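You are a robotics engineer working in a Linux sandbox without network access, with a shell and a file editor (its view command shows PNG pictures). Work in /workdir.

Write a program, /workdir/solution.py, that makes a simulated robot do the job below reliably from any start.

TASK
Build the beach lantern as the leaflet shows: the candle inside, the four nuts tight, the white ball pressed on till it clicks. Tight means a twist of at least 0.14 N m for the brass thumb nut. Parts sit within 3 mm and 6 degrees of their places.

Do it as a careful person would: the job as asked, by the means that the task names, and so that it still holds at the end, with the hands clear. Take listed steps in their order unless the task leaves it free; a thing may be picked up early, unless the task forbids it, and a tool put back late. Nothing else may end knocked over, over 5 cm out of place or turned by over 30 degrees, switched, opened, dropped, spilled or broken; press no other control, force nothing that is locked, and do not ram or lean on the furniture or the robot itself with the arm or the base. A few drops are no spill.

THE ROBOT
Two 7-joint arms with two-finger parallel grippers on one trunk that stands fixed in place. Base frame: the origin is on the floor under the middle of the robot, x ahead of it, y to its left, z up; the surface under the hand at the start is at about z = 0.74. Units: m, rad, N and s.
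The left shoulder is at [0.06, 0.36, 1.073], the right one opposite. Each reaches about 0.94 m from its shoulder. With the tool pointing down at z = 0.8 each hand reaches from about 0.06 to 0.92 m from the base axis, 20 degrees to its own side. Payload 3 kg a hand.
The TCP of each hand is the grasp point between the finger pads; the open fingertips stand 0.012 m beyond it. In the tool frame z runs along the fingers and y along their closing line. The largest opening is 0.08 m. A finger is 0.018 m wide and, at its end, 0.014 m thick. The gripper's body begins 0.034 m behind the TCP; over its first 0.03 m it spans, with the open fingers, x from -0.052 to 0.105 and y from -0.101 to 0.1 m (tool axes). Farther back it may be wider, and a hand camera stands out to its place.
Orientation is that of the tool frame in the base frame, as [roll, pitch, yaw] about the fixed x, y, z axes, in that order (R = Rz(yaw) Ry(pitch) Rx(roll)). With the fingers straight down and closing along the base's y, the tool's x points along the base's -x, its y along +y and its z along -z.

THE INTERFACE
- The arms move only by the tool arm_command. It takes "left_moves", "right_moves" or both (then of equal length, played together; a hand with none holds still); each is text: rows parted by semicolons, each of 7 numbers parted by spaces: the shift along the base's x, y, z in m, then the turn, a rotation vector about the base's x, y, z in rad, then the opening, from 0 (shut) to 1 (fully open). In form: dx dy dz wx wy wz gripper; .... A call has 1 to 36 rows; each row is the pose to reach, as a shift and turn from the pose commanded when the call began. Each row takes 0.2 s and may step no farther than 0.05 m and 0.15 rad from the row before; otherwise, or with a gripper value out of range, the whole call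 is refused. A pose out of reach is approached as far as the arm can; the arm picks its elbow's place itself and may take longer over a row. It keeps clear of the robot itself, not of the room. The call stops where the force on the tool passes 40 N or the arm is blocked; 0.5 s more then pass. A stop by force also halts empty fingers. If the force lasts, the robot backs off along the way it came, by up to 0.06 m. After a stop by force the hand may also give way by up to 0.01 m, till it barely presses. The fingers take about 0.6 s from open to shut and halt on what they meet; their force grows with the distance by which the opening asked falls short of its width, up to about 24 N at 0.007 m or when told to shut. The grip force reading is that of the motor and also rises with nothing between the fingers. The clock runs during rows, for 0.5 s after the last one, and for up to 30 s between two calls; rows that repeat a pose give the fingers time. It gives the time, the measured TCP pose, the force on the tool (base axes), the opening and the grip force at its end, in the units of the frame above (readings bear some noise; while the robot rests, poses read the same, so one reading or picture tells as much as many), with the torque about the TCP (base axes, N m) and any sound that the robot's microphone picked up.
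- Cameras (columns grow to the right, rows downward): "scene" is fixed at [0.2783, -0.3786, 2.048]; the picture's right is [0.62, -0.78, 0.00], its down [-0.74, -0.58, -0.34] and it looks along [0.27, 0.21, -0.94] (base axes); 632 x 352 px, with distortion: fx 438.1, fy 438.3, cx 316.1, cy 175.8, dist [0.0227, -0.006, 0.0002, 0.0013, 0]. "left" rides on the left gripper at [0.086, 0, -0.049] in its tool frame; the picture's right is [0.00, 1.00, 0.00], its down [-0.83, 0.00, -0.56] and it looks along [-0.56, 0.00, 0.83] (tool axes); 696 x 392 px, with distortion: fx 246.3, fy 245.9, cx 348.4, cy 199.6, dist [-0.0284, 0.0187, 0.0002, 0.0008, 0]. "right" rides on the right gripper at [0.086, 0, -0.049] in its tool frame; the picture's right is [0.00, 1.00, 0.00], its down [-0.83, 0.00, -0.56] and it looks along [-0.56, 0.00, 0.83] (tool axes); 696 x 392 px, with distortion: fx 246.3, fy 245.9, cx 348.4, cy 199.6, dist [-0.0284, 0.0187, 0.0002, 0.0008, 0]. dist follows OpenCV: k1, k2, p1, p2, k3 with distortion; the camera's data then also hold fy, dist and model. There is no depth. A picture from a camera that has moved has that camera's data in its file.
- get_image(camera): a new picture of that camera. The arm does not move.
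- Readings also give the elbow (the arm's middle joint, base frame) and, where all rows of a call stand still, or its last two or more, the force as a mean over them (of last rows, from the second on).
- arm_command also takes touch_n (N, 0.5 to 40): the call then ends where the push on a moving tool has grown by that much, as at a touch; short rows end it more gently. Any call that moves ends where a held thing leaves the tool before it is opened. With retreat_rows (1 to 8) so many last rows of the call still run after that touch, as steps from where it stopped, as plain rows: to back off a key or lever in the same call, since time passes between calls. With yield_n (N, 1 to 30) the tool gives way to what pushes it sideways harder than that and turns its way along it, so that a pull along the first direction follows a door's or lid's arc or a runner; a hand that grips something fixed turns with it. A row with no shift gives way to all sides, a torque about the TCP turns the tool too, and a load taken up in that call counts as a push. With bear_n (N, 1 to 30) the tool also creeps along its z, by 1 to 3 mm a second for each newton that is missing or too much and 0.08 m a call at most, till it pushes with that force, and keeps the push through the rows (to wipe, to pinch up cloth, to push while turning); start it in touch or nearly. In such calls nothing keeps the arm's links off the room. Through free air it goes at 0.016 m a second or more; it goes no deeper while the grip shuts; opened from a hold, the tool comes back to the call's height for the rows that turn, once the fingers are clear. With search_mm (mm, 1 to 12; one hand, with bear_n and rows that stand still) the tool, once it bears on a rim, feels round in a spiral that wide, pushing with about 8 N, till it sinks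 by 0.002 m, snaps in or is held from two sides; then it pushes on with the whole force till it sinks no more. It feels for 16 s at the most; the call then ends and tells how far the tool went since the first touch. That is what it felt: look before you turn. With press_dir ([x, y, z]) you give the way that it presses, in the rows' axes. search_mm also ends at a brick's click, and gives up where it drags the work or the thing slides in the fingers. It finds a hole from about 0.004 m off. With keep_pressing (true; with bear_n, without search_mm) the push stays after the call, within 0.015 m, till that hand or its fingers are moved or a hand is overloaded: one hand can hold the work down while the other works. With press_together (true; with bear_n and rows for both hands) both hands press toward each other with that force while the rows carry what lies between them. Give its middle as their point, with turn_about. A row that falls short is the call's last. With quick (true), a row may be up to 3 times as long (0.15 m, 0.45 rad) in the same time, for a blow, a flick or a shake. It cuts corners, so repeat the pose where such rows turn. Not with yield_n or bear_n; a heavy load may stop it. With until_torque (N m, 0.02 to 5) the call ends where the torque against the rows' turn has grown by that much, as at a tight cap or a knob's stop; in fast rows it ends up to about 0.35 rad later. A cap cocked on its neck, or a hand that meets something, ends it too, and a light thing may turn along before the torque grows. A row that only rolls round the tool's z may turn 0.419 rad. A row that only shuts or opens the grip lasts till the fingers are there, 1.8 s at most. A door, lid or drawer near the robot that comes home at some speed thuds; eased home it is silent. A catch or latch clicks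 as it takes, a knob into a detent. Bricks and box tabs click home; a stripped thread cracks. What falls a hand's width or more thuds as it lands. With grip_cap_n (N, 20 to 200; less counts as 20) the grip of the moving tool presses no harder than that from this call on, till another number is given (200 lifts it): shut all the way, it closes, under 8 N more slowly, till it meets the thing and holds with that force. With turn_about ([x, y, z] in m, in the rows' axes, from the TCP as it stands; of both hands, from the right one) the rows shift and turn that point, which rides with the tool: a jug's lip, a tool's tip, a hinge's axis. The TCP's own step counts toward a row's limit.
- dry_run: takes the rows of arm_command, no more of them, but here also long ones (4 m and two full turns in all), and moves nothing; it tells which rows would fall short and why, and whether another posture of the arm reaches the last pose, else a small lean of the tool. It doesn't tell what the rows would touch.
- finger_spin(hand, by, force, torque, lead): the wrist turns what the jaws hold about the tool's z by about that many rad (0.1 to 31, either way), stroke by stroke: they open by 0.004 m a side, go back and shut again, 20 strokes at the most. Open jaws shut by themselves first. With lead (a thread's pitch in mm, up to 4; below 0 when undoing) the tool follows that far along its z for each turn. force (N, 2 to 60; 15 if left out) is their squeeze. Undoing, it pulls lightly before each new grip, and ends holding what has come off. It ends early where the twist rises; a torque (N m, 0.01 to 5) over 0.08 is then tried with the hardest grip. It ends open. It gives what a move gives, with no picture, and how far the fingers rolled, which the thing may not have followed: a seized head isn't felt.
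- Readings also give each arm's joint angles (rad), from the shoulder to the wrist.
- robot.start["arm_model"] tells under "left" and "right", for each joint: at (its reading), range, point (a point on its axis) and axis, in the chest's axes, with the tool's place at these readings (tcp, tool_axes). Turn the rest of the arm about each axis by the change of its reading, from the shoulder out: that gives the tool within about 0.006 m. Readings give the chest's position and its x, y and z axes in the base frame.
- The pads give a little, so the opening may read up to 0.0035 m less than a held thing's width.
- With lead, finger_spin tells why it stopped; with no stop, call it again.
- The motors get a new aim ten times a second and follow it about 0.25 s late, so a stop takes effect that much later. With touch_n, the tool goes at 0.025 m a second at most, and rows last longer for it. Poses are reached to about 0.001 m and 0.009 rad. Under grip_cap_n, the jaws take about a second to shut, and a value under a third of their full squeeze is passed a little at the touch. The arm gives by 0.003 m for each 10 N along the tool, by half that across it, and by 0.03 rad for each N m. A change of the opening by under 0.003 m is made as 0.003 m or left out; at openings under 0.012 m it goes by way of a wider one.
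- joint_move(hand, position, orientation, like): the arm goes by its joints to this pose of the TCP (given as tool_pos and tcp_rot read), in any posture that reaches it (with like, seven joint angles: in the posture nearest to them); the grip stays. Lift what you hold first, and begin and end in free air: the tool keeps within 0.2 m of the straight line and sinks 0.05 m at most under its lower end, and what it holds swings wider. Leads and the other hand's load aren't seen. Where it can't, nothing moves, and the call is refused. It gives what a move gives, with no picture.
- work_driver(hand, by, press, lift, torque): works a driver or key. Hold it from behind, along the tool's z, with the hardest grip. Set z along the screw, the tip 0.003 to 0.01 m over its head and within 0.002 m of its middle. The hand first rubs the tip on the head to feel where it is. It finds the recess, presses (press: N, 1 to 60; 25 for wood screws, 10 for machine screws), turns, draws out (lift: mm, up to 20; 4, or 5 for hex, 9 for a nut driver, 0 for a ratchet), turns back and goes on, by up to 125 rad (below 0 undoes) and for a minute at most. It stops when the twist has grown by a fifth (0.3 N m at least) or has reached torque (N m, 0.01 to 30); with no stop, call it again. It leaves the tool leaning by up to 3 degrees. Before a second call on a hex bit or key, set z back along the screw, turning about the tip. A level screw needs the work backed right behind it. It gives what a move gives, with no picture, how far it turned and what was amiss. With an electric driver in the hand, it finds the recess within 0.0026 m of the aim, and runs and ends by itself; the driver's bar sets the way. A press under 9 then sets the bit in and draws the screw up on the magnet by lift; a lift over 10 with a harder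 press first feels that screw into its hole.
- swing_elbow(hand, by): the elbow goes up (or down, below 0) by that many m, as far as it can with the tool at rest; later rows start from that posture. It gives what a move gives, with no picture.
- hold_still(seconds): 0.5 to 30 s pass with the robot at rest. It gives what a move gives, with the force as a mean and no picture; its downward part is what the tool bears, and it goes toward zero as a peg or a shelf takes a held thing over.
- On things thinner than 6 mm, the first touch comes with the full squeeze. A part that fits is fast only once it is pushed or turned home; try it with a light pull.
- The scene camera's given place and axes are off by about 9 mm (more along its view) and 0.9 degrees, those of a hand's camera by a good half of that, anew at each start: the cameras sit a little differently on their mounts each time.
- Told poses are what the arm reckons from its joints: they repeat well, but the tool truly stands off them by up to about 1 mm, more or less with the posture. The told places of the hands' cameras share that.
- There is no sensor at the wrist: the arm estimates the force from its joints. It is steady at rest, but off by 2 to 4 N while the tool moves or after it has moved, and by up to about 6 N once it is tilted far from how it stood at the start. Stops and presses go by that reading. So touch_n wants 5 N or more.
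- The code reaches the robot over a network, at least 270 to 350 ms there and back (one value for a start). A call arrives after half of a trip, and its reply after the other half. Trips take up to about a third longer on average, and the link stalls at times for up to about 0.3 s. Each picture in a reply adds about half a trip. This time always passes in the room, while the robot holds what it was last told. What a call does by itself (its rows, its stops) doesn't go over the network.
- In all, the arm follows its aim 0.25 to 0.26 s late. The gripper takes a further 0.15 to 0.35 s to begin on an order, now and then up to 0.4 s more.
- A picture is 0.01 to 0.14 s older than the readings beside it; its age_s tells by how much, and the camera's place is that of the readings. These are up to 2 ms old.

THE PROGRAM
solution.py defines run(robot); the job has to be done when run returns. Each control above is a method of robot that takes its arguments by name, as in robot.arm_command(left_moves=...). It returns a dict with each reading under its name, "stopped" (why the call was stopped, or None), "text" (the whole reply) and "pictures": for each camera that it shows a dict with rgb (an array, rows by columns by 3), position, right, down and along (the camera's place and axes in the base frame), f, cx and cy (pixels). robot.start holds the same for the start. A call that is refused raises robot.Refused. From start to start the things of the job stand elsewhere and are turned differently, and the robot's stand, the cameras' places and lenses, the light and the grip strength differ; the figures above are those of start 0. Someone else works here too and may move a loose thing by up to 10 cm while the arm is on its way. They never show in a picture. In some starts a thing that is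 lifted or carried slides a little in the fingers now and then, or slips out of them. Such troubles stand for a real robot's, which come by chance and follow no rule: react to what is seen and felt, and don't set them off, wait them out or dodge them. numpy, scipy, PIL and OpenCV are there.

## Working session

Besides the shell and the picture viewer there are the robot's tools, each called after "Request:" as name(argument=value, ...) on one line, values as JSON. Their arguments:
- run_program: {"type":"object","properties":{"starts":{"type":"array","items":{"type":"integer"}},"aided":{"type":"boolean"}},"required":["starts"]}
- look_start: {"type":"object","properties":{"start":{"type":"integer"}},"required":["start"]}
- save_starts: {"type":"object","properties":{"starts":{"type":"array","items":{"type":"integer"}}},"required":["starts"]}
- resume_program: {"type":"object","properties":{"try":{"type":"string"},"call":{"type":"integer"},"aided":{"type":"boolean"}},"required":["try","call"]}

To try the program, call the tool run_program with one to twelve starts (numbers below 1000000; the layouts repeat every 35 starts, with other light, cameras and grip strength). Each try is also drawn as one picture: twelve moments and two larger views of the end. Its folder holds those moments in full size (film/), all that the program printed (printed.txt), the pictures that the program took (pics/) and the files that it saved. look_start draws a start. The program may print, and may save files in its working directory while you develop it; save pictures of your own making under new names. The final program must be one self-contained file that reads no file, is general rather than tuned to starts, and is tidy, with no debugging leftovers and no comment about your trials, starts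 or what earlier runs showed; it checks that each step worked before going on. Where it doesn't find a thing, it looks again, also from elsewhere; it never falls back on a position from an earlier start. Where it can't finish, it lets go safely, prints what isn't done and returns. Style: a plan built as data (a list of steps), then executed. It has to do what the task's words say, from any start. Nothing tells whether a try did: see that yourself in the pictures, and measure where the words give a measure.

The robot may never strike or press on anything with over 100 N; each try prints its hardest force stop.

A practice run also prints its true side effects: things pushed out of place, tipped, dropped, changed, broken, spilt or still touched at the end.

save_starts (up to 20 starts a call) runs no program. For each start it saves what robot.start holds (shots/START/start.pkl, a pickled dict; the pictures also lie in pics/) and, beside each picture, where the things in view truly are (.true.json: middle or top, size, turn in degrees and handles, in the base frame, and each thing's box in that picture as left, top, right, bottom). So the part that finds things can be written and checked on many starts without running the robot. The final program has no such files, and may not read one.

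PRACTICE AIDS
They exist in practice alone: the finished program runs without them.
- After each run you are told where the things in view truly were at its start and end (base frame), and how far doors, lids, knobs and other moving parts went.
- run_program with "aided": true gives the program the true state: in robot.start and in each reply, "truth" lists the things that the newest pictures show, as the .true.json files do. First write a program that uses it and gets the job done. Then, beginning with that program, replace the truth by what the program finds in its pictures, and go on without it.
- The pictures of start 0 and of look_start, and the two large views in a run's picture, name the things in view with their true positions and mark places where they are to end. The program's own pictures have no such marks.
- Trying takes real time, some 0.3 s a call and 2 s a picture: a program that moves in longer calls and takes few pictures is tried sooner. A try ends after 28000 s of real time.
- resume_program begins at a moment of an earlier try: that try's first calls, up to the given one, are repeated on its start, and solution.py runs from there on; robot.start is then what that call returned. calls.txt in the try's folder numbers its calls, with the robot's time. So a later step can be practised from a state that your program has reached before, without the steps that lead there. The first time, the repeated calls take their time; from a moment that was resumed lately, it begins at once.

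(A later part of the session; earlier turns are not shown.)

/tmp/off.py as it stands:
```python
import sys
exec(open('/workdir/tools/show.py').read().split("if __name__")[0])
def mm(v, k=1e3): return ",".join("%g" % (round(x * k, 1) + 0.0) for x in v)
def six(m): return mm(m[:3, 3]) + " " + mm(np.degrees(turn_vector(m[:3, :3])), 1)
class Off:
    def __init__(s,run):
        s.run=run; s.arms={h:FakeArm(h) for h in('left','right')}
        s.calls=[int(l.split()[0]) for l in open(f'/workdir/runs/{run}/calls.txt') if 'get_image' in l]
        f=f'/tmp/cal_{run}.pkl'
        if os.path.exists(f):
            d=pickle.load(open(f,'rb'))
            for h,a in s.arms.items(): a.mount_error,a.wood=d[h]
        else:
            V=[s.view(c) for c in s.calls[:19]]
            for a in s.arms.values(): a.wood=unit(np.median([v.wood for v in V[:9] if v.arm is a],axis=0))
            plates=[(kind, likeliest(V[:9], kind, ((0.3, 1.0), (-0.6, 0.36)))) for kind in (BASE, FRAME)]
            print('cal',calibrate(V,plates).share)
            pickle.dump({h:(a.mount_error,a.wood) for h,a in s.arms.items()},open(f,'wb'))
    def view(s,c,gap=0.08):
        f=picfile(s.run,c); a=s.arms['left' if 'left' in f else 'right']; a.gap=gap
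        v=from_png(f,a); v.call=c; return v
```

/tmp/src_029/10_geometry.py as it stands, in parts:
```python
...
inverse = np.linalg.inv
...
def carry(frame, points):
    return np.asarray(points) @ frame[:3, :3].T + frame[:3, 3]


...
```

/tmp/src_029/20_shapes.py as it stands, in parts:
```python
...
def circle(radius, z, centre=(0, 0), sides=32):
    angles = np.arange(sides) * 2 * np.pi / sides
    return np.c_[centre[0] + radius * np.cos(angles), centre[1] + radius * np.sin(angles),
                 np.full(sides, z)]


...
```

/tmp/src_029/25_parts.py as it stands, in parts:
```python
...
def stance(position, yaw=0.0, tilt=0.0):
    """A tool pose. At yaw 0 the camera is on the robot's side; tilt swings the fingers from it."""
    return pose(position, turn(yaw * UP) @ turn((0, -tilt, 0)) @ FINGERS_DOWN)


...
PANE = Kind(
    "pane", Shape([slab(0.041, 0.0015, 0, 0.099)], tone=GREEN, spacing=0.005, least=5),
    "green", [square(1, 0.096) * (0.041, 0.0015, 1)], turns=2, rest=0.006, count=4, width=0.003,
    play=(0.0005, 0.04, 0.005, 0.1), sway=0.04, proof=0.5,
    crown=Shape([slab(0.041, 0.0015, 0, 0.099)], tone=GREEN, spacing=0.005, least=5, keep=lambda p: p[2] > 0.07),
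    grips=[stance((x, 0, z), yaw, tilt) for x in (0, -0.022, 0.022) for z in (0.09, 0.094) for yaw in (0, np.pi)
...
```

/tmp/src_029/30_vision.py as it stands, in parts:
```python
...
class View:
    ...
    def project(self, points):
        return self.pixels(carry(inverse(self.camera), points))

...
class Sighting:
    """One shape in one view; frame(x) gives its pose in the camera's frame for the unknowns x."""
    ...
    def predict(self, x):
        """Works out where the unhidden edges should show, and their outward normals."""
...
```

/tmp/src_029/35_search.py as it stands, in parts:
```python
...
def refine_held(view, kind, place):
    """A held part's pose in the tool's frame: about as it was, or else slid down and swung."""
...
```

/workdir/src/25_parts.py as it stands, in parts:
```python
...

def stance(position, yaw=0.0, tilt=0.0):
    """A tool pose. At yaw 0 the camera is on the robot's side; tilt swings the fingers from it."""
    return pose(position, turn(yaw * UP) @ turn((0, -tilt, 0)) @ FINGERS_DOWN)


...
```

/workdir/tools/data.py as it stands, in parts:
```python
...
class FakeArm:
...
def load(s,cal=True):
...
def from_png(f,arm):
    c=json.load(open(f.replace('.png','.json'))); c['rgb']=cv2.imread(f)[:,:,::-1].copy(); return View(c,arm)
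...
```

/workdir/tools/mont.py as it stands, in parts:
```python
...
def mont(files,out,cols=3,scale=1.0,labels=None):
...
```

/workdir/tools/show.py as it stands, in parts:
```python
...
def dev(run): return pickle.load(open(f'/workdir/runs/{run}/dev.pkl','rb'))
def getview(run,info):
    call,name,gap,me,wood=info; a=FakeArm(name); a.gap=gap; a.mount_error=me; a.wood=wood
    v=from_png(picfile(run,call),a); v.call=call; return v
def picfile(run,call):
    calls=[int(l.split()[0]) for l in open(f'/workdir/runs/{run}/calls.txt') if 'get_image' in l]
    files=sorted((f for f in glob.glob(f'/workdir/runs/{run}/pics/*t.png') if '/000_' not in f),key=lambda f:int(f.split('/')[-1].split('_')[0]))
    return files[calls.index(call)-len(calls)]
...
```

```bash
cd /workdir; cat > /tmp/a.py <<'E'
exec(open('/tmp/off.py').read())
O=Off('029_start203')
for c in O.calls:
    if 225<c<340:
        v=O.view(c,0.003); t=v.tool
        print(c,v.arm.name,mm(t[:3,3]),'yaw %.2f'%np.degrees(np.arctan2(-t[0,1],t[1,1])),'z',t[:3,2])
E
python3 /tmp/a.py; cat runs/029_start203/printed.txt | cut -c1-100
```

```text
cal 0.8631980715146645
227 left 777.5,191.9,854.6 yaw -0.44 z [ 0.004  0.    -1.   ]
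232 left 518.2,21.4,996 yaw 3.01 z [-0.007  0.    -1.   ]
234 left 514.3,24.3,980.4 yaw 3.51 z [-0.024 -0.007 -1.   ]
236 left 514.6,23.8,958.4 yaw 3.51 z [-0.024 -0.007 -1.   ]
239 left 514.5,23.8,945.8 yaw 3.47 z [-0.029 -0.008 -1.   ]
242 left 514.2,23.6,999.1 yaw 4.23 z [-0.024  0.006 -1.   ]
244 left 515.5,23.7,980.8 yaw 3.76 z [-0.025  0.006 -1.   ]
246 left 514.5,22.8,963.3 yaw 3.43 z [-0.041 -0.002 -0.999]
249 left 515.7,23,944.3 yaw 3.38 z [-0.043 -0.002 -0.999]
252 left 514.5,23.6,1004.7 yaw 3.84 z [-0.047  0.007 -0.999]
254 left 513.5,23.5,987.5 yaw 4.33 z [-0.043 -0.002 -0.999]
256 left 512.1,23.3,963.6 yaw 4.86 z [-0.035  0.001 -0.999]
259 left 513.2,22.9,944.5 yaw 4.97 z [-0.034 -0.006 -0.999]
262 left 512.9,24.9,1004.7 yaw 4.95 z [-0.03   0.006 -1.   ]
264 left 513.6,23.7,988.4 yaw 5.45 z [-0.039  0.003 -0.999]
266 left 512.7,24,966.5 yaw 5.46 z [-0.038  0.002 -0.999]
269 left 512.9,23.5,944.4 yaw 5.46 z [-0.042  0.001 -0.999]
272 left 511.4,24.6,1006.9 yaw 5.41 z [-0.043  0.001 -0.999]
274 left 512.1,24.6,988.4 yaw 5.43 z [-0.043  0.001 -0.999]
276 left 511.9,24.5,966.1 yaw 5.44 z [-0.043  0.001 -0.999]
279 left 512.2,25.2,944.3 yaw 5.42 z [-0.042  0.001 -0.999]
282 left 511.3,25.1,1007 yaw 5.90 z [-0.039 -0.001 -0.999]
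284 left 510.6,23.6,987.7 yaw 5.89 z [-0.039 -0.001 -0.999]
286 left 509.7,23.8,965.6 yaw 5.88 z [-0.039 -0.001 -0.999]
289 left 510.2,23.5,945 yaw 6.02 z [-0.037 -0.004 -0.999]
293 left 349.4,30.2,1049.7 yaw -14.01 z [ 0.003  0.006 -1.   ]
295 left 649.8,29.7,1049.6 yaw -14.58 z [ 0.002 -0.003 -1.   ]
297 left 650.1,180.4,1050.4 yaw -14.25 z [ 0.     0.002 -1.   ]
299 left 650,329.9,1049.7 yaw -14.24 z [ 0.001  0.003 -1.   ]
301 left 350,280.3,1049.9 yaw -14.60 z [-0.004 -0.001 -1.   ]
304 right 349.5,-149.2,1049.8 yaw -14.65 z [-0.     0.005 -1.   ]
306 right 649.3,-149.9,1049.4 yaw -14.15 z [ 0.005 -0.002 -1.   ]
310 right 690.1,-359.2,1049.2 yaw -14.56 z [ 0.002  0.003 -1.   ]
312 right 350.3,-360.5,1050.1 yaw -14.00 z [-0.003 -0.003 -1.   ]
315 left 511.1,25.9,1007 yaw 6.99 z [-0.044 -0.005 -0.999]
317 left 508.8,24.9,988.4 yaw 6.99 z [-0.044 -0.005 -0.999]
319 left 509,24.7,968.3 yaw 7.00 z [-0.044 -0.005 -0.999]
322 left 509.9,24.2,944.7 yaw 6.46 z [-0.046  0.004 -0.999]
325 left 508.7,25.7,1009.4 yaw 6.42 z [-0.051 -0.008 -0.999]
327 left 507.5,25.2,990.3 yaw 7.98 z [-0.047  0.003 -0.999]
329 left 506.7,25,968.1 yaw 7.97 z [-0.047  0.003 -0.999]
332 left 507.3,24.7,944.7 yaw 8.06 z [-0.043 -0.002 -0.999]
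335 left 506.8,25.7,1008.8 yaw 7.98 z [-0.048  0.    -0.999]
337 left 504.5,26.7,990.7 yaw 8.50 z [-0.048 -0.    -0.999]
339 left 503.9,25.6,971.3 yaw 8.49 z [-0.064 -0.008 -0.998]
Could not slide post 2 over its rod: no post is to be seen.
Could not slide pane 1 into its grooves: the pane won't go in.
Could not slide pane 1 into its grooves: the pane won't go in.
Could not slide pane 1 into its grooves: the pane won't go in.
Could not slide pane 1 into its grooves: the pane won't go in.
Could not slide pane 1 into its grooves: the pane won't go in.
Could not slide pane 1 into its grooves: the pane won't go in.
Not done: slide pane 1 into its grooves; slide pane 2 into its grooves; slide pane 3 into its groove
```

```bash
cd /workdir; cat > /tmp/a.py <<'E'
exec(open('/tmp/off.py').read())
O=Off('029_start203')
ims=[];L=[]
place=inverse(stance((0,0,0.09),0))
for c in (232,234,236,239,242,244,246,249):
    v=O.view(c,0.003)
    out=refine_held(v,PANE,place) if c not in (236,239,246,249) else place
    print(c,six(out@inverse(place)),'| abs',six(out@stance((0,0,0.09),0)), 'world lean',(v.tool@out)[:3,2])
    place=out
    if c in (232,234,236,239,242,249):
        s=Sighting(v,PANE.shape,lambda x:inverse(v.camera)@v.tool@out); P=s.predict(None)
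        im=cv2.resize(bgr(v)[70:392,310:385],None,fx=3.5,fy=3.5,interpolation=cv2.INTER_CUBIC)
        for q in P: cv2.circle(im,tuple((((q-(310,70)+0.5)*3.5-0.5)*4).round().astype(int)),4,(255,0,255),-1,cv2.LINE_AA,2)
        ims.append(rot(im));L.append(str(c))
mont(ims,'/workdir/view/a.png',6,1.0,L)
E
python3 /tmp/a.py
```

```text
232 -0.9,1.6,6 -0.4,-2.6,0.3 | abs -0.9,1.6,6 -0.4,-2.6,0.3 world lean [-0.039 -0.009  0.999]
234 0.8,0.6,0.4 0.3,-0.8,0 | abs -0.2,2.1,6.4 -0.1,-3.4,0.3 world lean [-0.036  0.002  0.999]
236 0,0,0 0,0,0 | abs -0.2,2.1,6.4 -0.1,-3.4,0.3 world lean [-0.035  0.002  0.999]
239 0,0,0 0,0,0 | abs -0.2,2.1,6.4 -0.1,-3.4,0.3 world lean [-0.03   0.003  1.   ]
242 0,0.2,2.4 0.1,-0.1,0 | abs -0.2,2.3,8.7 0,-3.5,0.3 world lean [-0.037 -0.01   0.999]
244 -0.8,-0.2,12.1 -0.1,-2.3,0 | abs -1.4,2.2,20.8 -0.2,-5.8,0.2 world lean [-0.075 -0.015  0.997]
246 0,0,0 0,0,0 | abs -1.4,2.2,20.8 -0.2,-5.8,0.2 world lean [-0.059 -0.007  0.998]
249 0,0,0 0,0,0 | abs -1.4,2.2,20.8 -0.2,-5.8,0.2 world lean [-0.057 -0.007  0.998]
```

View /workdir/view/a.png

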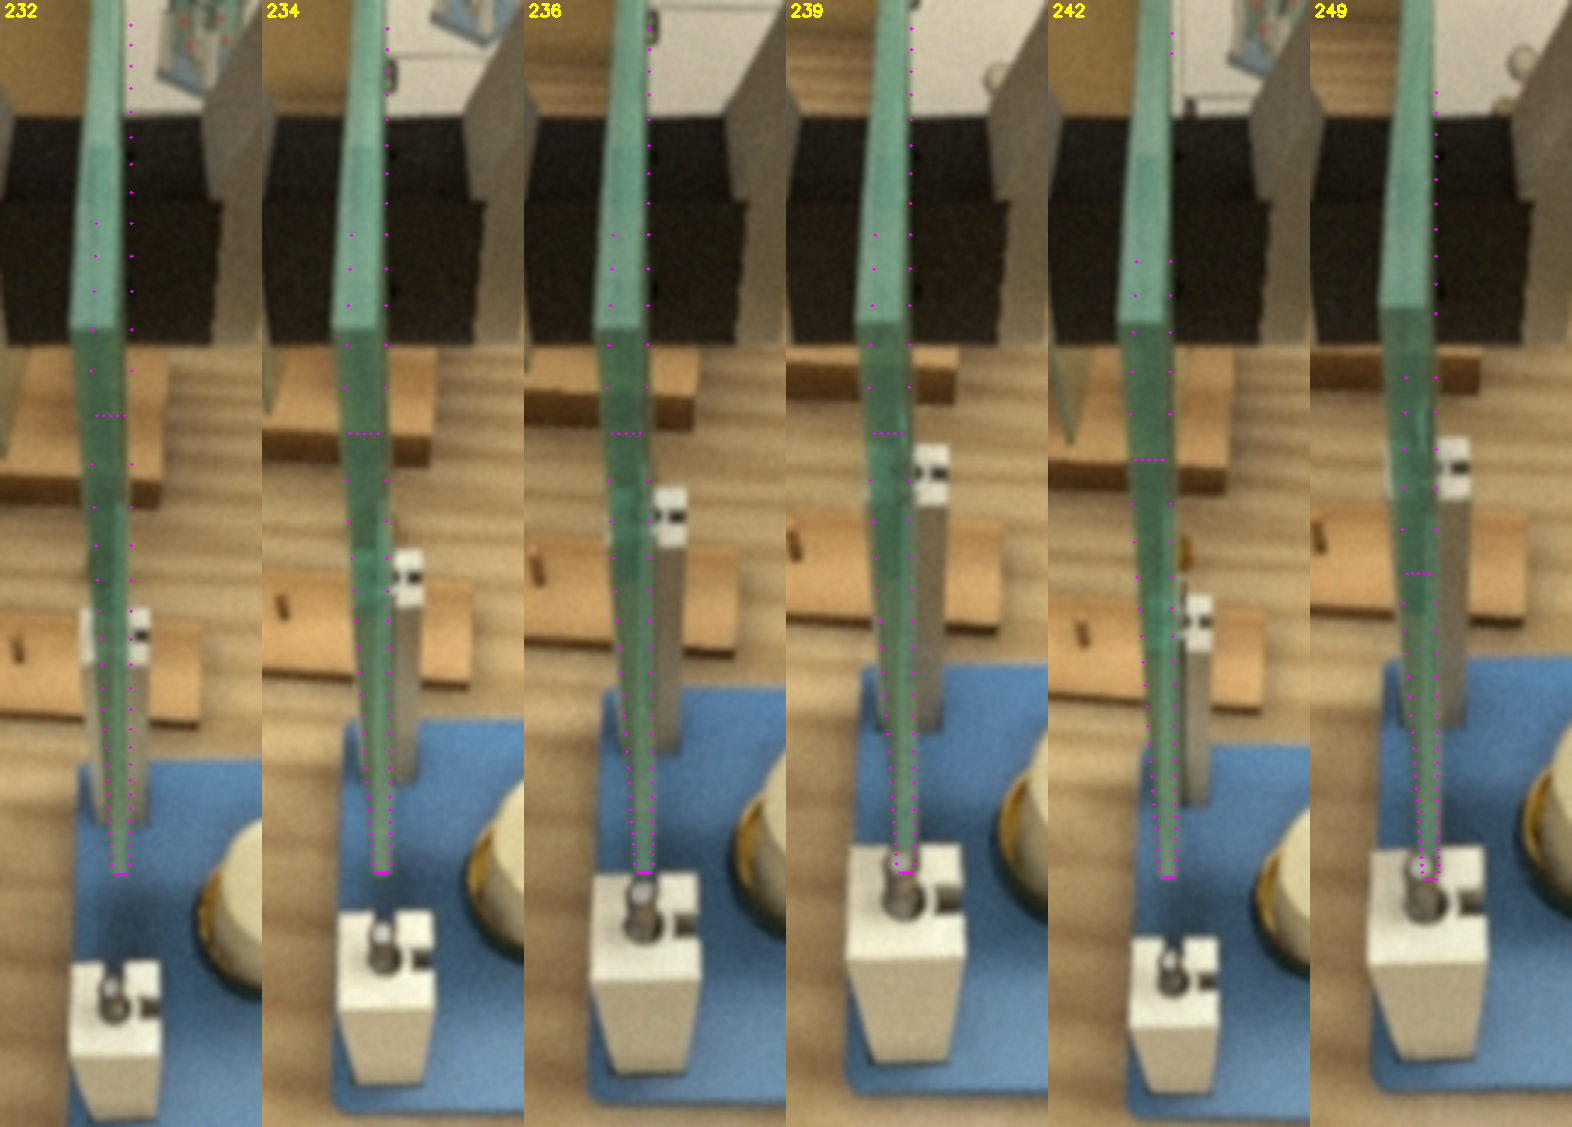

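```bash
cd /workdir; cat runs/029_start203/pics/000_left.json; echo; cat runs/029_start208/pics/000_left.json; echo; python3 - <<'E'
exec(open('/tmp/off.py').read())
for r in ('029_start203','029_start208'):
    O=Off(r); print(r,[six(a.mount_error) for a in O.arms.values()])
for f in sorted(glob.glob('/workdir/runs/02[3-9]*/pics/000_left.json')):
    c=json.load(open(f)); print(f.split('/')[3],c['f'],c['cx'],c['cy'],cv2.imread(f.replace('.json','.png')).shape[:2],np.round(c['position'],4),np.round(c['along'],3))
E
```

```text
{"position": [0.3282, 0.5859, 1.0326], "right": [-0.0053, 1.0, -0.0001], "down": [0.8265, 0.0045, 0.563], "along": [0.563, 0.003, -0.8265], "f": 246.3, "cx": 348.4, "cy": 199.6, "fy": 245.9, "dist": [-0.0284, 0.0187, 0.0002, 0.0008, 0], "model": "radial", "age_s": 0.109}
{"position": [0.3306, 0.5809, 1.1114], "right": [0.0003, 1.0, 0.0003], "down": [0.8262, -0.0004, 0.5633], "along": [0.5633, 0.0001, -0.8263], "f": 246.3, "cx": 348.4, "cy": 199.6, "fy": 245.9, "dist": [-0.0284, 0.0187, 0.0002, 0.0008, 0], "model": "radial", "age_s": 0.021}
029_start203 ['0.4,-7.2,3.6 -0.3,0.3,0.4', '5.8,1.8,13.2 0.3,0.8,0']
029_start208 ['1.4,4,-2.6 0.2,0.3,-0.5', '0.4,-3.1,-7.6 0.4,-0.3,0.3']
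023_start1 246.3 348.4 199.6 (392, 696) [0.449 0.041 1.107] [ 0.563  0.    -0.826]
023_start2 246.3 348.4 199.6 (392, 696) [0.391 0.237 1.096] [ 0.563  0.    -0.826]
023_start3 246.3 348.4 199.6 (392, 696) [0.458 0.211 1.099] [ 0.563  0.001 -0.827]
023_start4 246.3 348.4 199.6 (392, 696) [0.485 0.182 1.068] [ 0.563 -0.001 -0.826]
023_start5 246.3 348.4 199.6 (392, 696) [0.513 0.266 1.095] [ 0.561  0.001 -0.828]
023_start6 246.3 348.4 199.6 (392, 696) [0.309 0.614 1.066] [ 0.561 -0.002 -0.828]
023_start7 246.3 348.4 199.6 (392, 696) [0.519 0.188 1.032] [ 0.564  0.001 -0.826]
023_start8 246.3 348.4 199.6 (392, 696) [0.54  0.224 1.047] [ 0.564 -0.001 -0.826]
024_start0 246.3 348.4 199.6 (392, 696) [0.459 0.156 1.137] [ 0.564 -0.    -0.826]
024_start1 246.3 348.4 199.6 (392, 696) [0.449 0.041 1.107] [ 0.563  0.    -0.826]
024_start10 246.3 348.4 199.6 (392, 696) [0.584 0.181 1.062] [ 0.561  0.002 -0.828]
024_start11 246.3 348.4 199.6 (392, 696) [0.541 0.146 1.072] [ 0.562  0.001 -0.827]
024_start13 246.3 348.4 199.6 (392, 696) [0.512 0.189 1.053] [ 0.562  0.001 -0.827]
024_start16 246.3 348.4 199.6 (392, 696) [0.496 0.253 1.125] [ 0.563 -0.    -0.826]
024_start19 246.3 348.4 199.6 (392, 696) [0.586 0.184 1.089] [ 0.562 -0.001 -0.827]
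024_start21 246.3 348.4 199.6 (392, 696) [0.545 0.282 1.127] [ 0.562  0.002 -0.827]
024_start22 246.3 348.4 199.6 (392, 696) [0.425 0.182 1.127] [ 0.565  0.001 -0.825]
024_start25 246.3 348.4 199.6 (392, 696) [0.394 0.19  1.098] [ 0.563  0.002 -0.826]
024_start3 246.3 348.4 199.6 (392, 696) [0.458 0.211 1.099] [ 0.563  0.001 -0.827]
024_start9 246.3 348.4 199.6 (392, 696) [0.451 0.262 1.067] [ 0.563 -0.001 -0.826]
025_start0 246.3 348.4 199.6 (392, 696) [0.459 0.156 1.137] [ 0.564 -0.    -0.826]
025_start11 246.3 348.4 199.6 (392, 696) [0.541 0.146 1.072] [ 0.562  0.001 -0.827]
025_start12 246.3 348.4 199.6 (392, 696) [0.454 0.218 1.13 ] [ 0.562 -0.002 -0.827]
025_start14 246.3 348.4 199.6 (392, 696) [0.488 0.173 1.092] [ 0.562  0.    -0.827]
025_start18 246.3 348.4 199.6 (392, 696) [0.565 0.247 1.088] [ 0.564 -0.002 -0.826]
025_start2 246.3 348.4 199.6 (392, 696) [0.391 0.237 1.096] [ 0.563  0.    -0.826]
025_start21 246.3 348.4 199.6 (392, 696) [0.545 0.282 1.127] [ 0.562  0.002 -0.827]
025_start23 246.3 348.4 199.6 (392, 696) [0.509 0.178 1.125] [ 0.563  0.002 -0.826]
025_start27 246.3 348.4 199.6 (392, 696) [0.552 0.2   1.056] [ 0.564  0.    -0.826]
025_start31 246.3 348.4 199.6 (392, 696) [0.397 0.203 1.038] [ 0.562 -0.    -0.827]
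025_start5 246.3 348.4 199.6 (392, 696) [0.513 0.266 1.095] [ 0.561  0.001 -0.828]
025_start7 246.3 348.4 199.6 (392, 696) [0.519 0.188 1.032] [ 0.564  0.001 -0.826]
026_start142 246.3 348.4 199.6 (392, 696) [0.541 0.214 1.103] [ 0.562  0.    -0.827]
026_start145 246.3 348.4 199.6 (392, 696) [0.433 0.233 1.053] [ 0.562  0.    -0.827]
026_start146 246.3 348.4 199.6 (392, 696) [0.509 0.161 1.142] [ 0.562 -0.001 -0.827]
026_start148 246.3 348.4 199.6 (392, 696) [0.487 0.228 1.124] [ 0.562 -0.    -0.828]
026_start152 246.3 348.4 199.6 (392, 696) [0.509 0.239 1.066] [ 0.562  0.001 -0.827]
026_start154 246.3 348.4 199.6 (392, 696) [0.428 0.234 1.075] [ 0.563 -0.001 -0.826]
026_start158 246.3 348.4 199.6 (392, 696) [0.55  0.196 1.109] [ 0.56   0.    -0.828]
026_start160 246.3 348.4 199.6 (392, 696) [0.438 0.111 1.117] [ 0.563  0.002 -0.827]
026_start163 246.3 348.4 199.6 (392, 696) [0.581 0.208 1.037] [ 0.563 -0.001 -0.826]
026_start166 246.3 348.4 199.6 (392, 696) [0.426 0.176 1.117] [ 0.56   0.001 -0.829]
026_start171 246.3 348.4 199.6 (392, 696) [0.569 0.163 1.036] [ 0.563  0.002 -0.826]
026_start173 246.3 348.4 199.6 (392, 696) [0.504 0.132 1.133] [ 0.561  0.001 -0.828]
029_start200 246.3 348.4 199.6 (392, 696) [0.432 0.227 1.132] [ 0.562 -0.    -0.827]
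029_start201 246.3 348.4 199.6 (392, 696) [0.519 0.154 1.074] [ 0.562  0.001 -0.827]
029_start202 246.3 348.4 199.6 (392, 696) [0.554 0.207 1.044] [ 0.561  0.    -0.828]
029_start203 246.3 348.4 199.6 (392, 696) [0.328 0.586 1.033] [ 0.563  0.003 -0.826]
029_start204 246.3 348.4 199.6 (392, 696) [0.419 0.092 1.128] [ 0.561  0.    -0.828]
029_start205 246.3 348.4 199.6 (392, 696) [0.306 0.617 1.046] [ 0.563 -0.001 -0.827]
029_start206 246.3 348.4 199.6 (392, 696) [0.553 0.214 1.059] [ 0.562  0.    -0.827]
029_start207 246.3 348.4 199.6 (392, 696) [0.426 0.172 1.099] [ 0.563  0.001 -0.826]
029_start208 246.3 348.4 199.6 (392, 696) [0.331 0.581 1.111] [ 0.563  0.    -0.826]
029_start209 246.3 348.4 199.6 (392, 696) [0.356 0.743 1.035] [ 0.561  0.003 -0.828]
```

Request:
save_starts(starts=[201,203,208])

```text
shots/201: start.pkl, pics/000_scene.true.json, pics/000_right.true.json, pics/000_left.true.json
shots/203: start.pkl, pics/000_scene.true.json, pics/000_right.true.json, pics/000_left.true.json
shots/208: start.pkl, pics/000_scene.true.json, pics/000_right.true.json, pics/000_left.true.json
```

```bash
cd /workdir; cat > /tmp/gather.py <<'E'
exec(open('/tmp/off.py').read())
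import re
data=[]
for f in sorted(glob.glob('/workdir/runs/02[3-6]*/dev.pkl')):
    run=f.split('/')[3]; D=dev(run)
    if not os.path.exists(f'/workdir/runs/{run}/pics'): continue
    log=open(f'/workdir/runs/{run}/log.txt').read()
    n=0
    for k,fit in enumerate(D['fits']):
        if fit[0]=='held' and fit[2]=='pane':
            try: v=getview(run,fit[1][0])
            except Exception as e: continue
            data.append(dict(run=run,k=k,info=fit[1][0],file=picfile(run,fit[1][0][0]),p0=inverse(v.tool)@fit[3],p1=inverse(v.tool)@fit[4])); n+=1
    print(run,n,end='; ')
pickle.dump(data,open('/tmp/panes.pkl','wb')); print(len(data))
E
python3 /tmp/gather.py; grep -h "STEP 8" -A22 runs/026_start142/log.txt | cut -c1-170
```

```text
023_start1 0; 023_start2 0; 023_start3 0; 023_start4 0; 023_start5 0; 023_start6 0; 023_start7 0; 023_start8 0; 024_start0 0; 024_start1 0; 024_start10 0; 024_start11 0; 024_start13 0; 024_start16 0; 024_start19 0; 024_start21 0; 024_start22 0; 024_start25 0; 024_start3 0; 024_start9 0; 025_start0 0; 025_start11 0; 025_start12 0; 025_start14 0; 025_start18 0; 025_start2 0; 025_start21 0; 025_start23 0; 025_start27 0; 025_start31 0; 025_start5 0; 025_start7 0; 026_start142 8; 026_start145 8; 026_start146 8; 026_start148 8; 026_start152 8; 026_start154 8; 026_start158 8; 026_start160 8; 026_start163 8; 026_start166 8; 026_start171 8; 026_start173 8; 96
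[219 474] STEP 8 slide pane 1 into its grooves
[222 484] f66 pane 776.6,249.6,745.9 y178.4 d0.4 sh 0.78 59
[224 487] f67 pane 776.9,249.7,746.4 y178.5 d0.3 sh 0.83 127
[229 497] f68 held pane d 0.6,-0.6,-0.1 -0.4,-0.1,0.1 gap 0.003
[229 497] f69 lantern 509.9,16.5 y-14.0 d -0.4,-1.1 sh 0.83 683
[229 497] f70 guide 521.1,62.2 y-14.1 d -0.2,0 sh 0.96 205
[231 500] f71 held pane d 0.1,-0.1,-0.1 -0.1,-0.1,0.1 gap 0.003
[231 500] f72 lantern 509.9,16.3 y-14.0 d 0.1,-0.2 sh 0.81 671
[231 500] f73 guide 521.2,61.9 y-14.0 d -0.1,0 sh 0.94 201
[233 503] seated 521.7,61.6,849.7 left to go 0.2,0.3 rot 0,0,0 
[235 514] L  {'touch_n': 10} 522.5,60.5,850.2 F 0.5,1,2.4 gap 0.003 TOUCH 
[236 514] PROUD pane 1.3
[241 520] f74 FILLED pane True 1.00 [1. 1.] 56 d -0.2,-0.6,-0.2
[241 520] STEP 9 slide pane 2 into its grooves
[243 524] f75 pane 775.5,199.6,746 y178.4 d0.8 sh 0.79 60
[245 528] f76 pane 775.9,199.6,746.5 y178.4 d0.4 sh 0.88 131
[250 540] f77 held pane d 0.5,-0.7,-0.3 -0.4,-0.2,0 gap 0.003
[250 540] f78 lantern 509.7,16.7 y-13.9 d -0.2,0.4 sh 0.80 629
[250 540] f79 guide 464,27.9 y76.0 d -0.1,0 sh 0.90 189
[252 542] f80 held pane d 0.3,0,-0.2 -0.1,0,0.1 gap 0.003
[252 542] f81 lantern 509.7,16.6 y-13.9 d -0.1,0 sh 0.78 604
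[252 542] f82 guide 463.9,28 y75.9 d -0.2,0.1 sh 0.86 181
[254 545] seated 464,27.3,849.5 left to go -0.4,-0.5 rot 0,0,0 
```

```bash
cd /workdir; ls runs/025_start0/pics | wc -l; ls runs/025_start0; df -h /workdir /tmp | tail -2; nproc; cat > /tmp/gather2.py <<'E'
exec(open('/tmp/off.py').read())
from multiprocessing import Pool
def one(s):
    run=f'029_start{s}'; O=Off(run); out=[]
    for c in O.calls:
        if 150<c<480:
            f=picfile(run,c); im=cv2.imread(f)[200:240,335:360].astype(float)
            g=(im[...,1]-im[...,2]).mean(0)
            if g.max()>15:
                v=O.view(c,0.003)
                if v.tool[2,3]>0.975 and v.tool[2,3]<1.02:
                    a=v.arm; p=inverse(stance((0,0,0.09),0))
                    out.append(dict(run=run,k=c,info=(c,a.name,0.003,a.mount_error,a.wood),file=f,p0=p,p1=p))
    return out
with Pool(4) as P: R=P.map(one,range(200,210))
for r in R: print(r[0]['run'],[d['k'] for d in r])
pickle.dump(pickle.load(open('/tmp/panes.pkl','rb'))+sum(R,[]),open('/tmp/panes2.pkl','wb'))
E
OMP_NUM_THREADS=1 python3 /tmp/gather2.py
```

```text
182
calls.txt
dev.pkl
film
film.png
log.txt
pics
printed.txt
solution.py
/dev/vda        252G  7.6G   74G  10% /
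/dev/vda        252G  7.6G   74G  10% /
2
cal 0.8817660264405088
cal 0.944568868980963
cal 0.9006176305446378
cal 0.854923286074966
cal 0.8806336036205921
cal 0.8926774734488541
cal 0.916935283907761
cal 0.8631830873554048
029_start200 [214, 216, 235, 237, 256, 258, 277, 279]
029_start201 [411, 413, 432, 453, 455, 474, 476]
029_start202 [219, 221, 240, 242, 261, 263, 282, 284]
029_start203 [232, 234, 242, 244, 252, 254, 262, 264, 272, 274, 282, 284, 315, 317, 325, 327, 335, 337, 344, 346, 354, 356, 364, 366, 395, 397, 399, 405, 407, 415, 417, 425, 427, 429, 435, 437, 439, 445, 447, 449, 478]
029_start204 [245, 247, 266, 268, 287, 289, 308, 310]
029_start205 [201, 203, 243]
029_start206 [229, 231, 250, 252, 271, 273, 292, 294]
029_start207 [345, 347, 366, 368, 387, 389, 408, 410]
029_start208 [223, 225, 233, 235, 242, 244, 251, 253, 261, 263, 270, 272, 302, 304, 311, 313, 320, 322, 329, 331, 338, 340, 347, 349, 379, 381, 388, 390, 397, 399, 406, 408, 415, 417, 424, 426, 463, 465, 472, 474]
029_start209 [263, 265, 284, 286, 305, 307, 355, 357]
```

```bash
cd /workdir; cat > /tmp/a.py <<'E'
exec(open('/tmp/off.py').read())
D=dev('025_start0'); print([ (f[0],f[2] if isinstance(f[2],str) else '') for f in D['fits']][:5], len(D['fits'])); print(open('runs/025_start0/log.txt').read()[-600:])
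data=pickle.load(open('/tmp/panes2.pkl','rb'))
def V(d):
    call,name,gap,me,wood=d['info']; a=FakeArm(name); a.gap=gap; a.mount_error=me; a.wood=wood
    return from_png(d['file'],a)
ims=[];L=[]
seen={}
for d in data:
    seen[d['run']]=seen.get(d['run'],0)+1
    if seen[d['run']] in (1,2):
        v=V(d); c=v.project(carry(v.tool@d['p1'],[(-0.041,0,0),(0.041,0,0)])); c=c[c[:,1].argmin()].round().astype(int)
        im=cv2.resize(bgr(v)[c[1]-22:c[1]+22,c[0]-12:c[0]+12],None,fx=5,fy=5,interpolation=cv2.INTER_CUBIC)
        ims.append(rot(im)); L.append(d['run'][-3:])
mont(ims,'/workdir/view/a.png',12,1.0,L)
E
python3 /tmp/a.py
```

```text
[('stand', 'post'), ('stand', 'post'), ('stand', 'hood'), ('stand', 'hood')] 4
2 pane:760,101 hood:634,-444 ndle:490,-53 cup:487,-145 nut/3.14:811,-148 nut:810,-28 nut:883,-344 nut:605,258 ball:783,-413
[209 508] STEP 4 nut
[219 543] found nut 810.7,-148.2,740.2 lean 0.00 sh 0.71
[219 543] RAISED Trouble("the toppled nut can't be reached")
[244 593] FOUND base:629,-97 rame:744,-300 post:639,182 post:653,83 post:660,34 post/1.57:466,106 pane:765,201 pane:762,152 pane:759,102 pane:757,52 hood:633,-444 ndle:490,-53 cup:487,-145 nut:810,-28 nut/3.14:811,-149 nut:883,-344 nut:605,258 ball:784,-414
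[244 593] STEP 4 nut
[244 593] STEP 5 take the hands away
[245 614] END 237 MB
```

View /workdir/view/a.png

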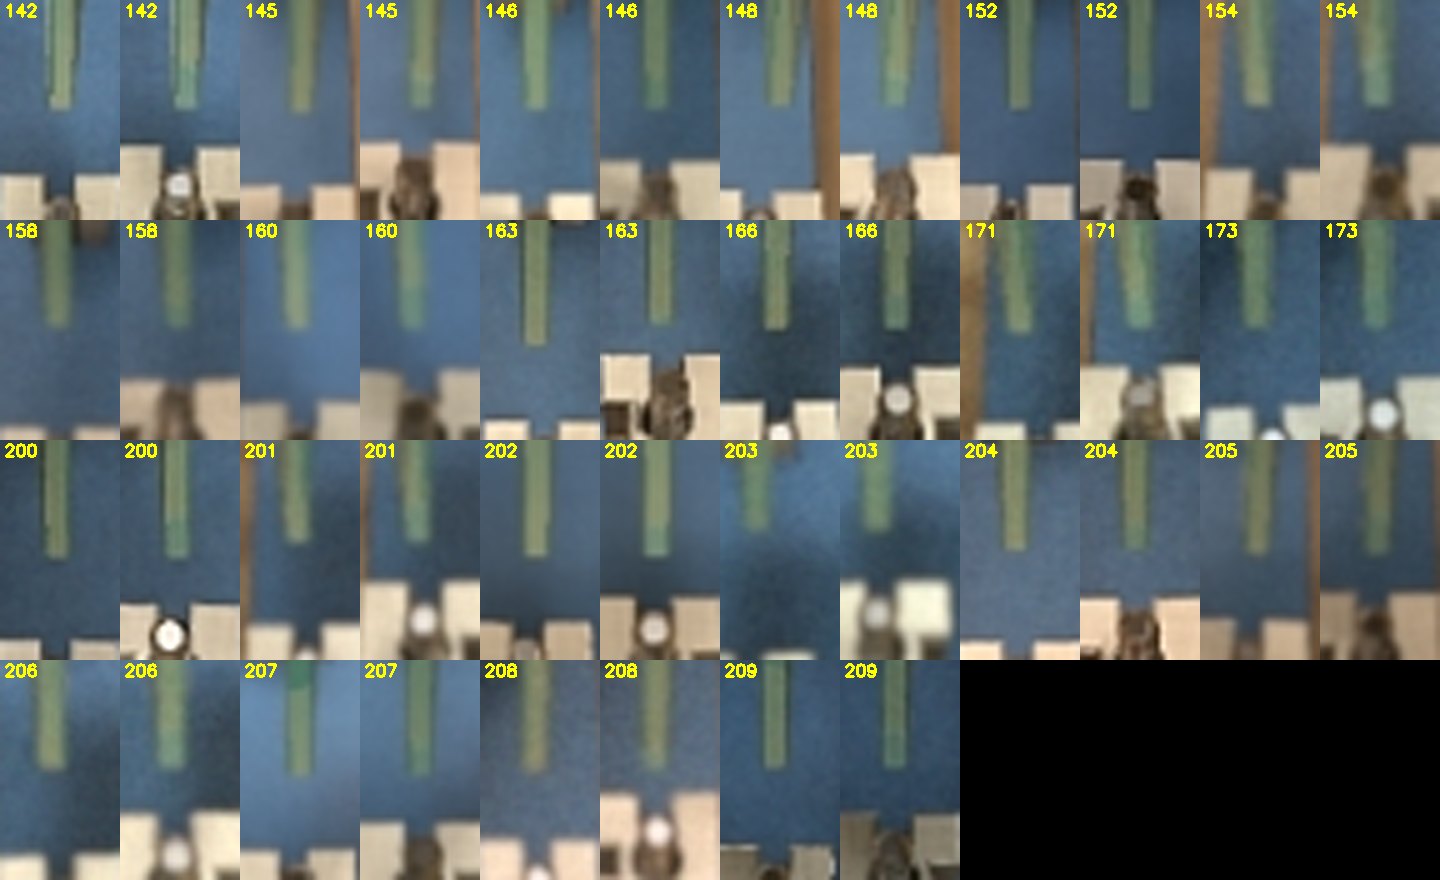

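```bash
cd /workdir; cat > /tmp/pv.py <<'E'
exec(open('/tmp/off.py').read())
data=pickle.load(open('/tmp/panes2.pkl','rb'))
def V(d):
    call,name,gap,me,wood=d['info']; a=FakeArm(name); a.gap=gap; a.mount_error=me; a.wood=wood
    return from_png(d['file'],a)
E
cat > /tmp/a.py <<'E'
exec(open('/tmp/pv.py').read())
ims=[];L=[];seen={}
for d in data:
    seen[d['run']]=seen.get(d['run'],0)+1
    if seen[d['run']] in (2,5) or (d['run'][-3:] in('203','208') and seen[d['run']] in (9,15,21,27,33)):
        v=V(d); c=v.project(carry(v.tool@d['p1'],[(0,0,0.05)]))[0].round().astype(int)
        im=bgr(v)[90:392,c[0]-8:c[0]+8]
        lg=np.log(cv2.GaussianBlur(v.light,(0,0),0.7)[90:392,c[0]-8:c[0]+8]+0.005); g=lg[...,1]-0.5*(lg[...,0]+lg[...,2])
        g=np.clip(g*300,0,255).astype('u1')
        im=cv2.resize(np.hstack([im,np.dstack([g]*3)]),None,fx=1.7,fy=2,interpolation=cv2.INTER_CUBIC)
        ims.append(rot(im)); L.append(d['run'][-3:])
mont(ims,'/workdir/view/a.png',27,1.0,L)
E
python3 /tmp/a.py
```

```text
(no output)
```

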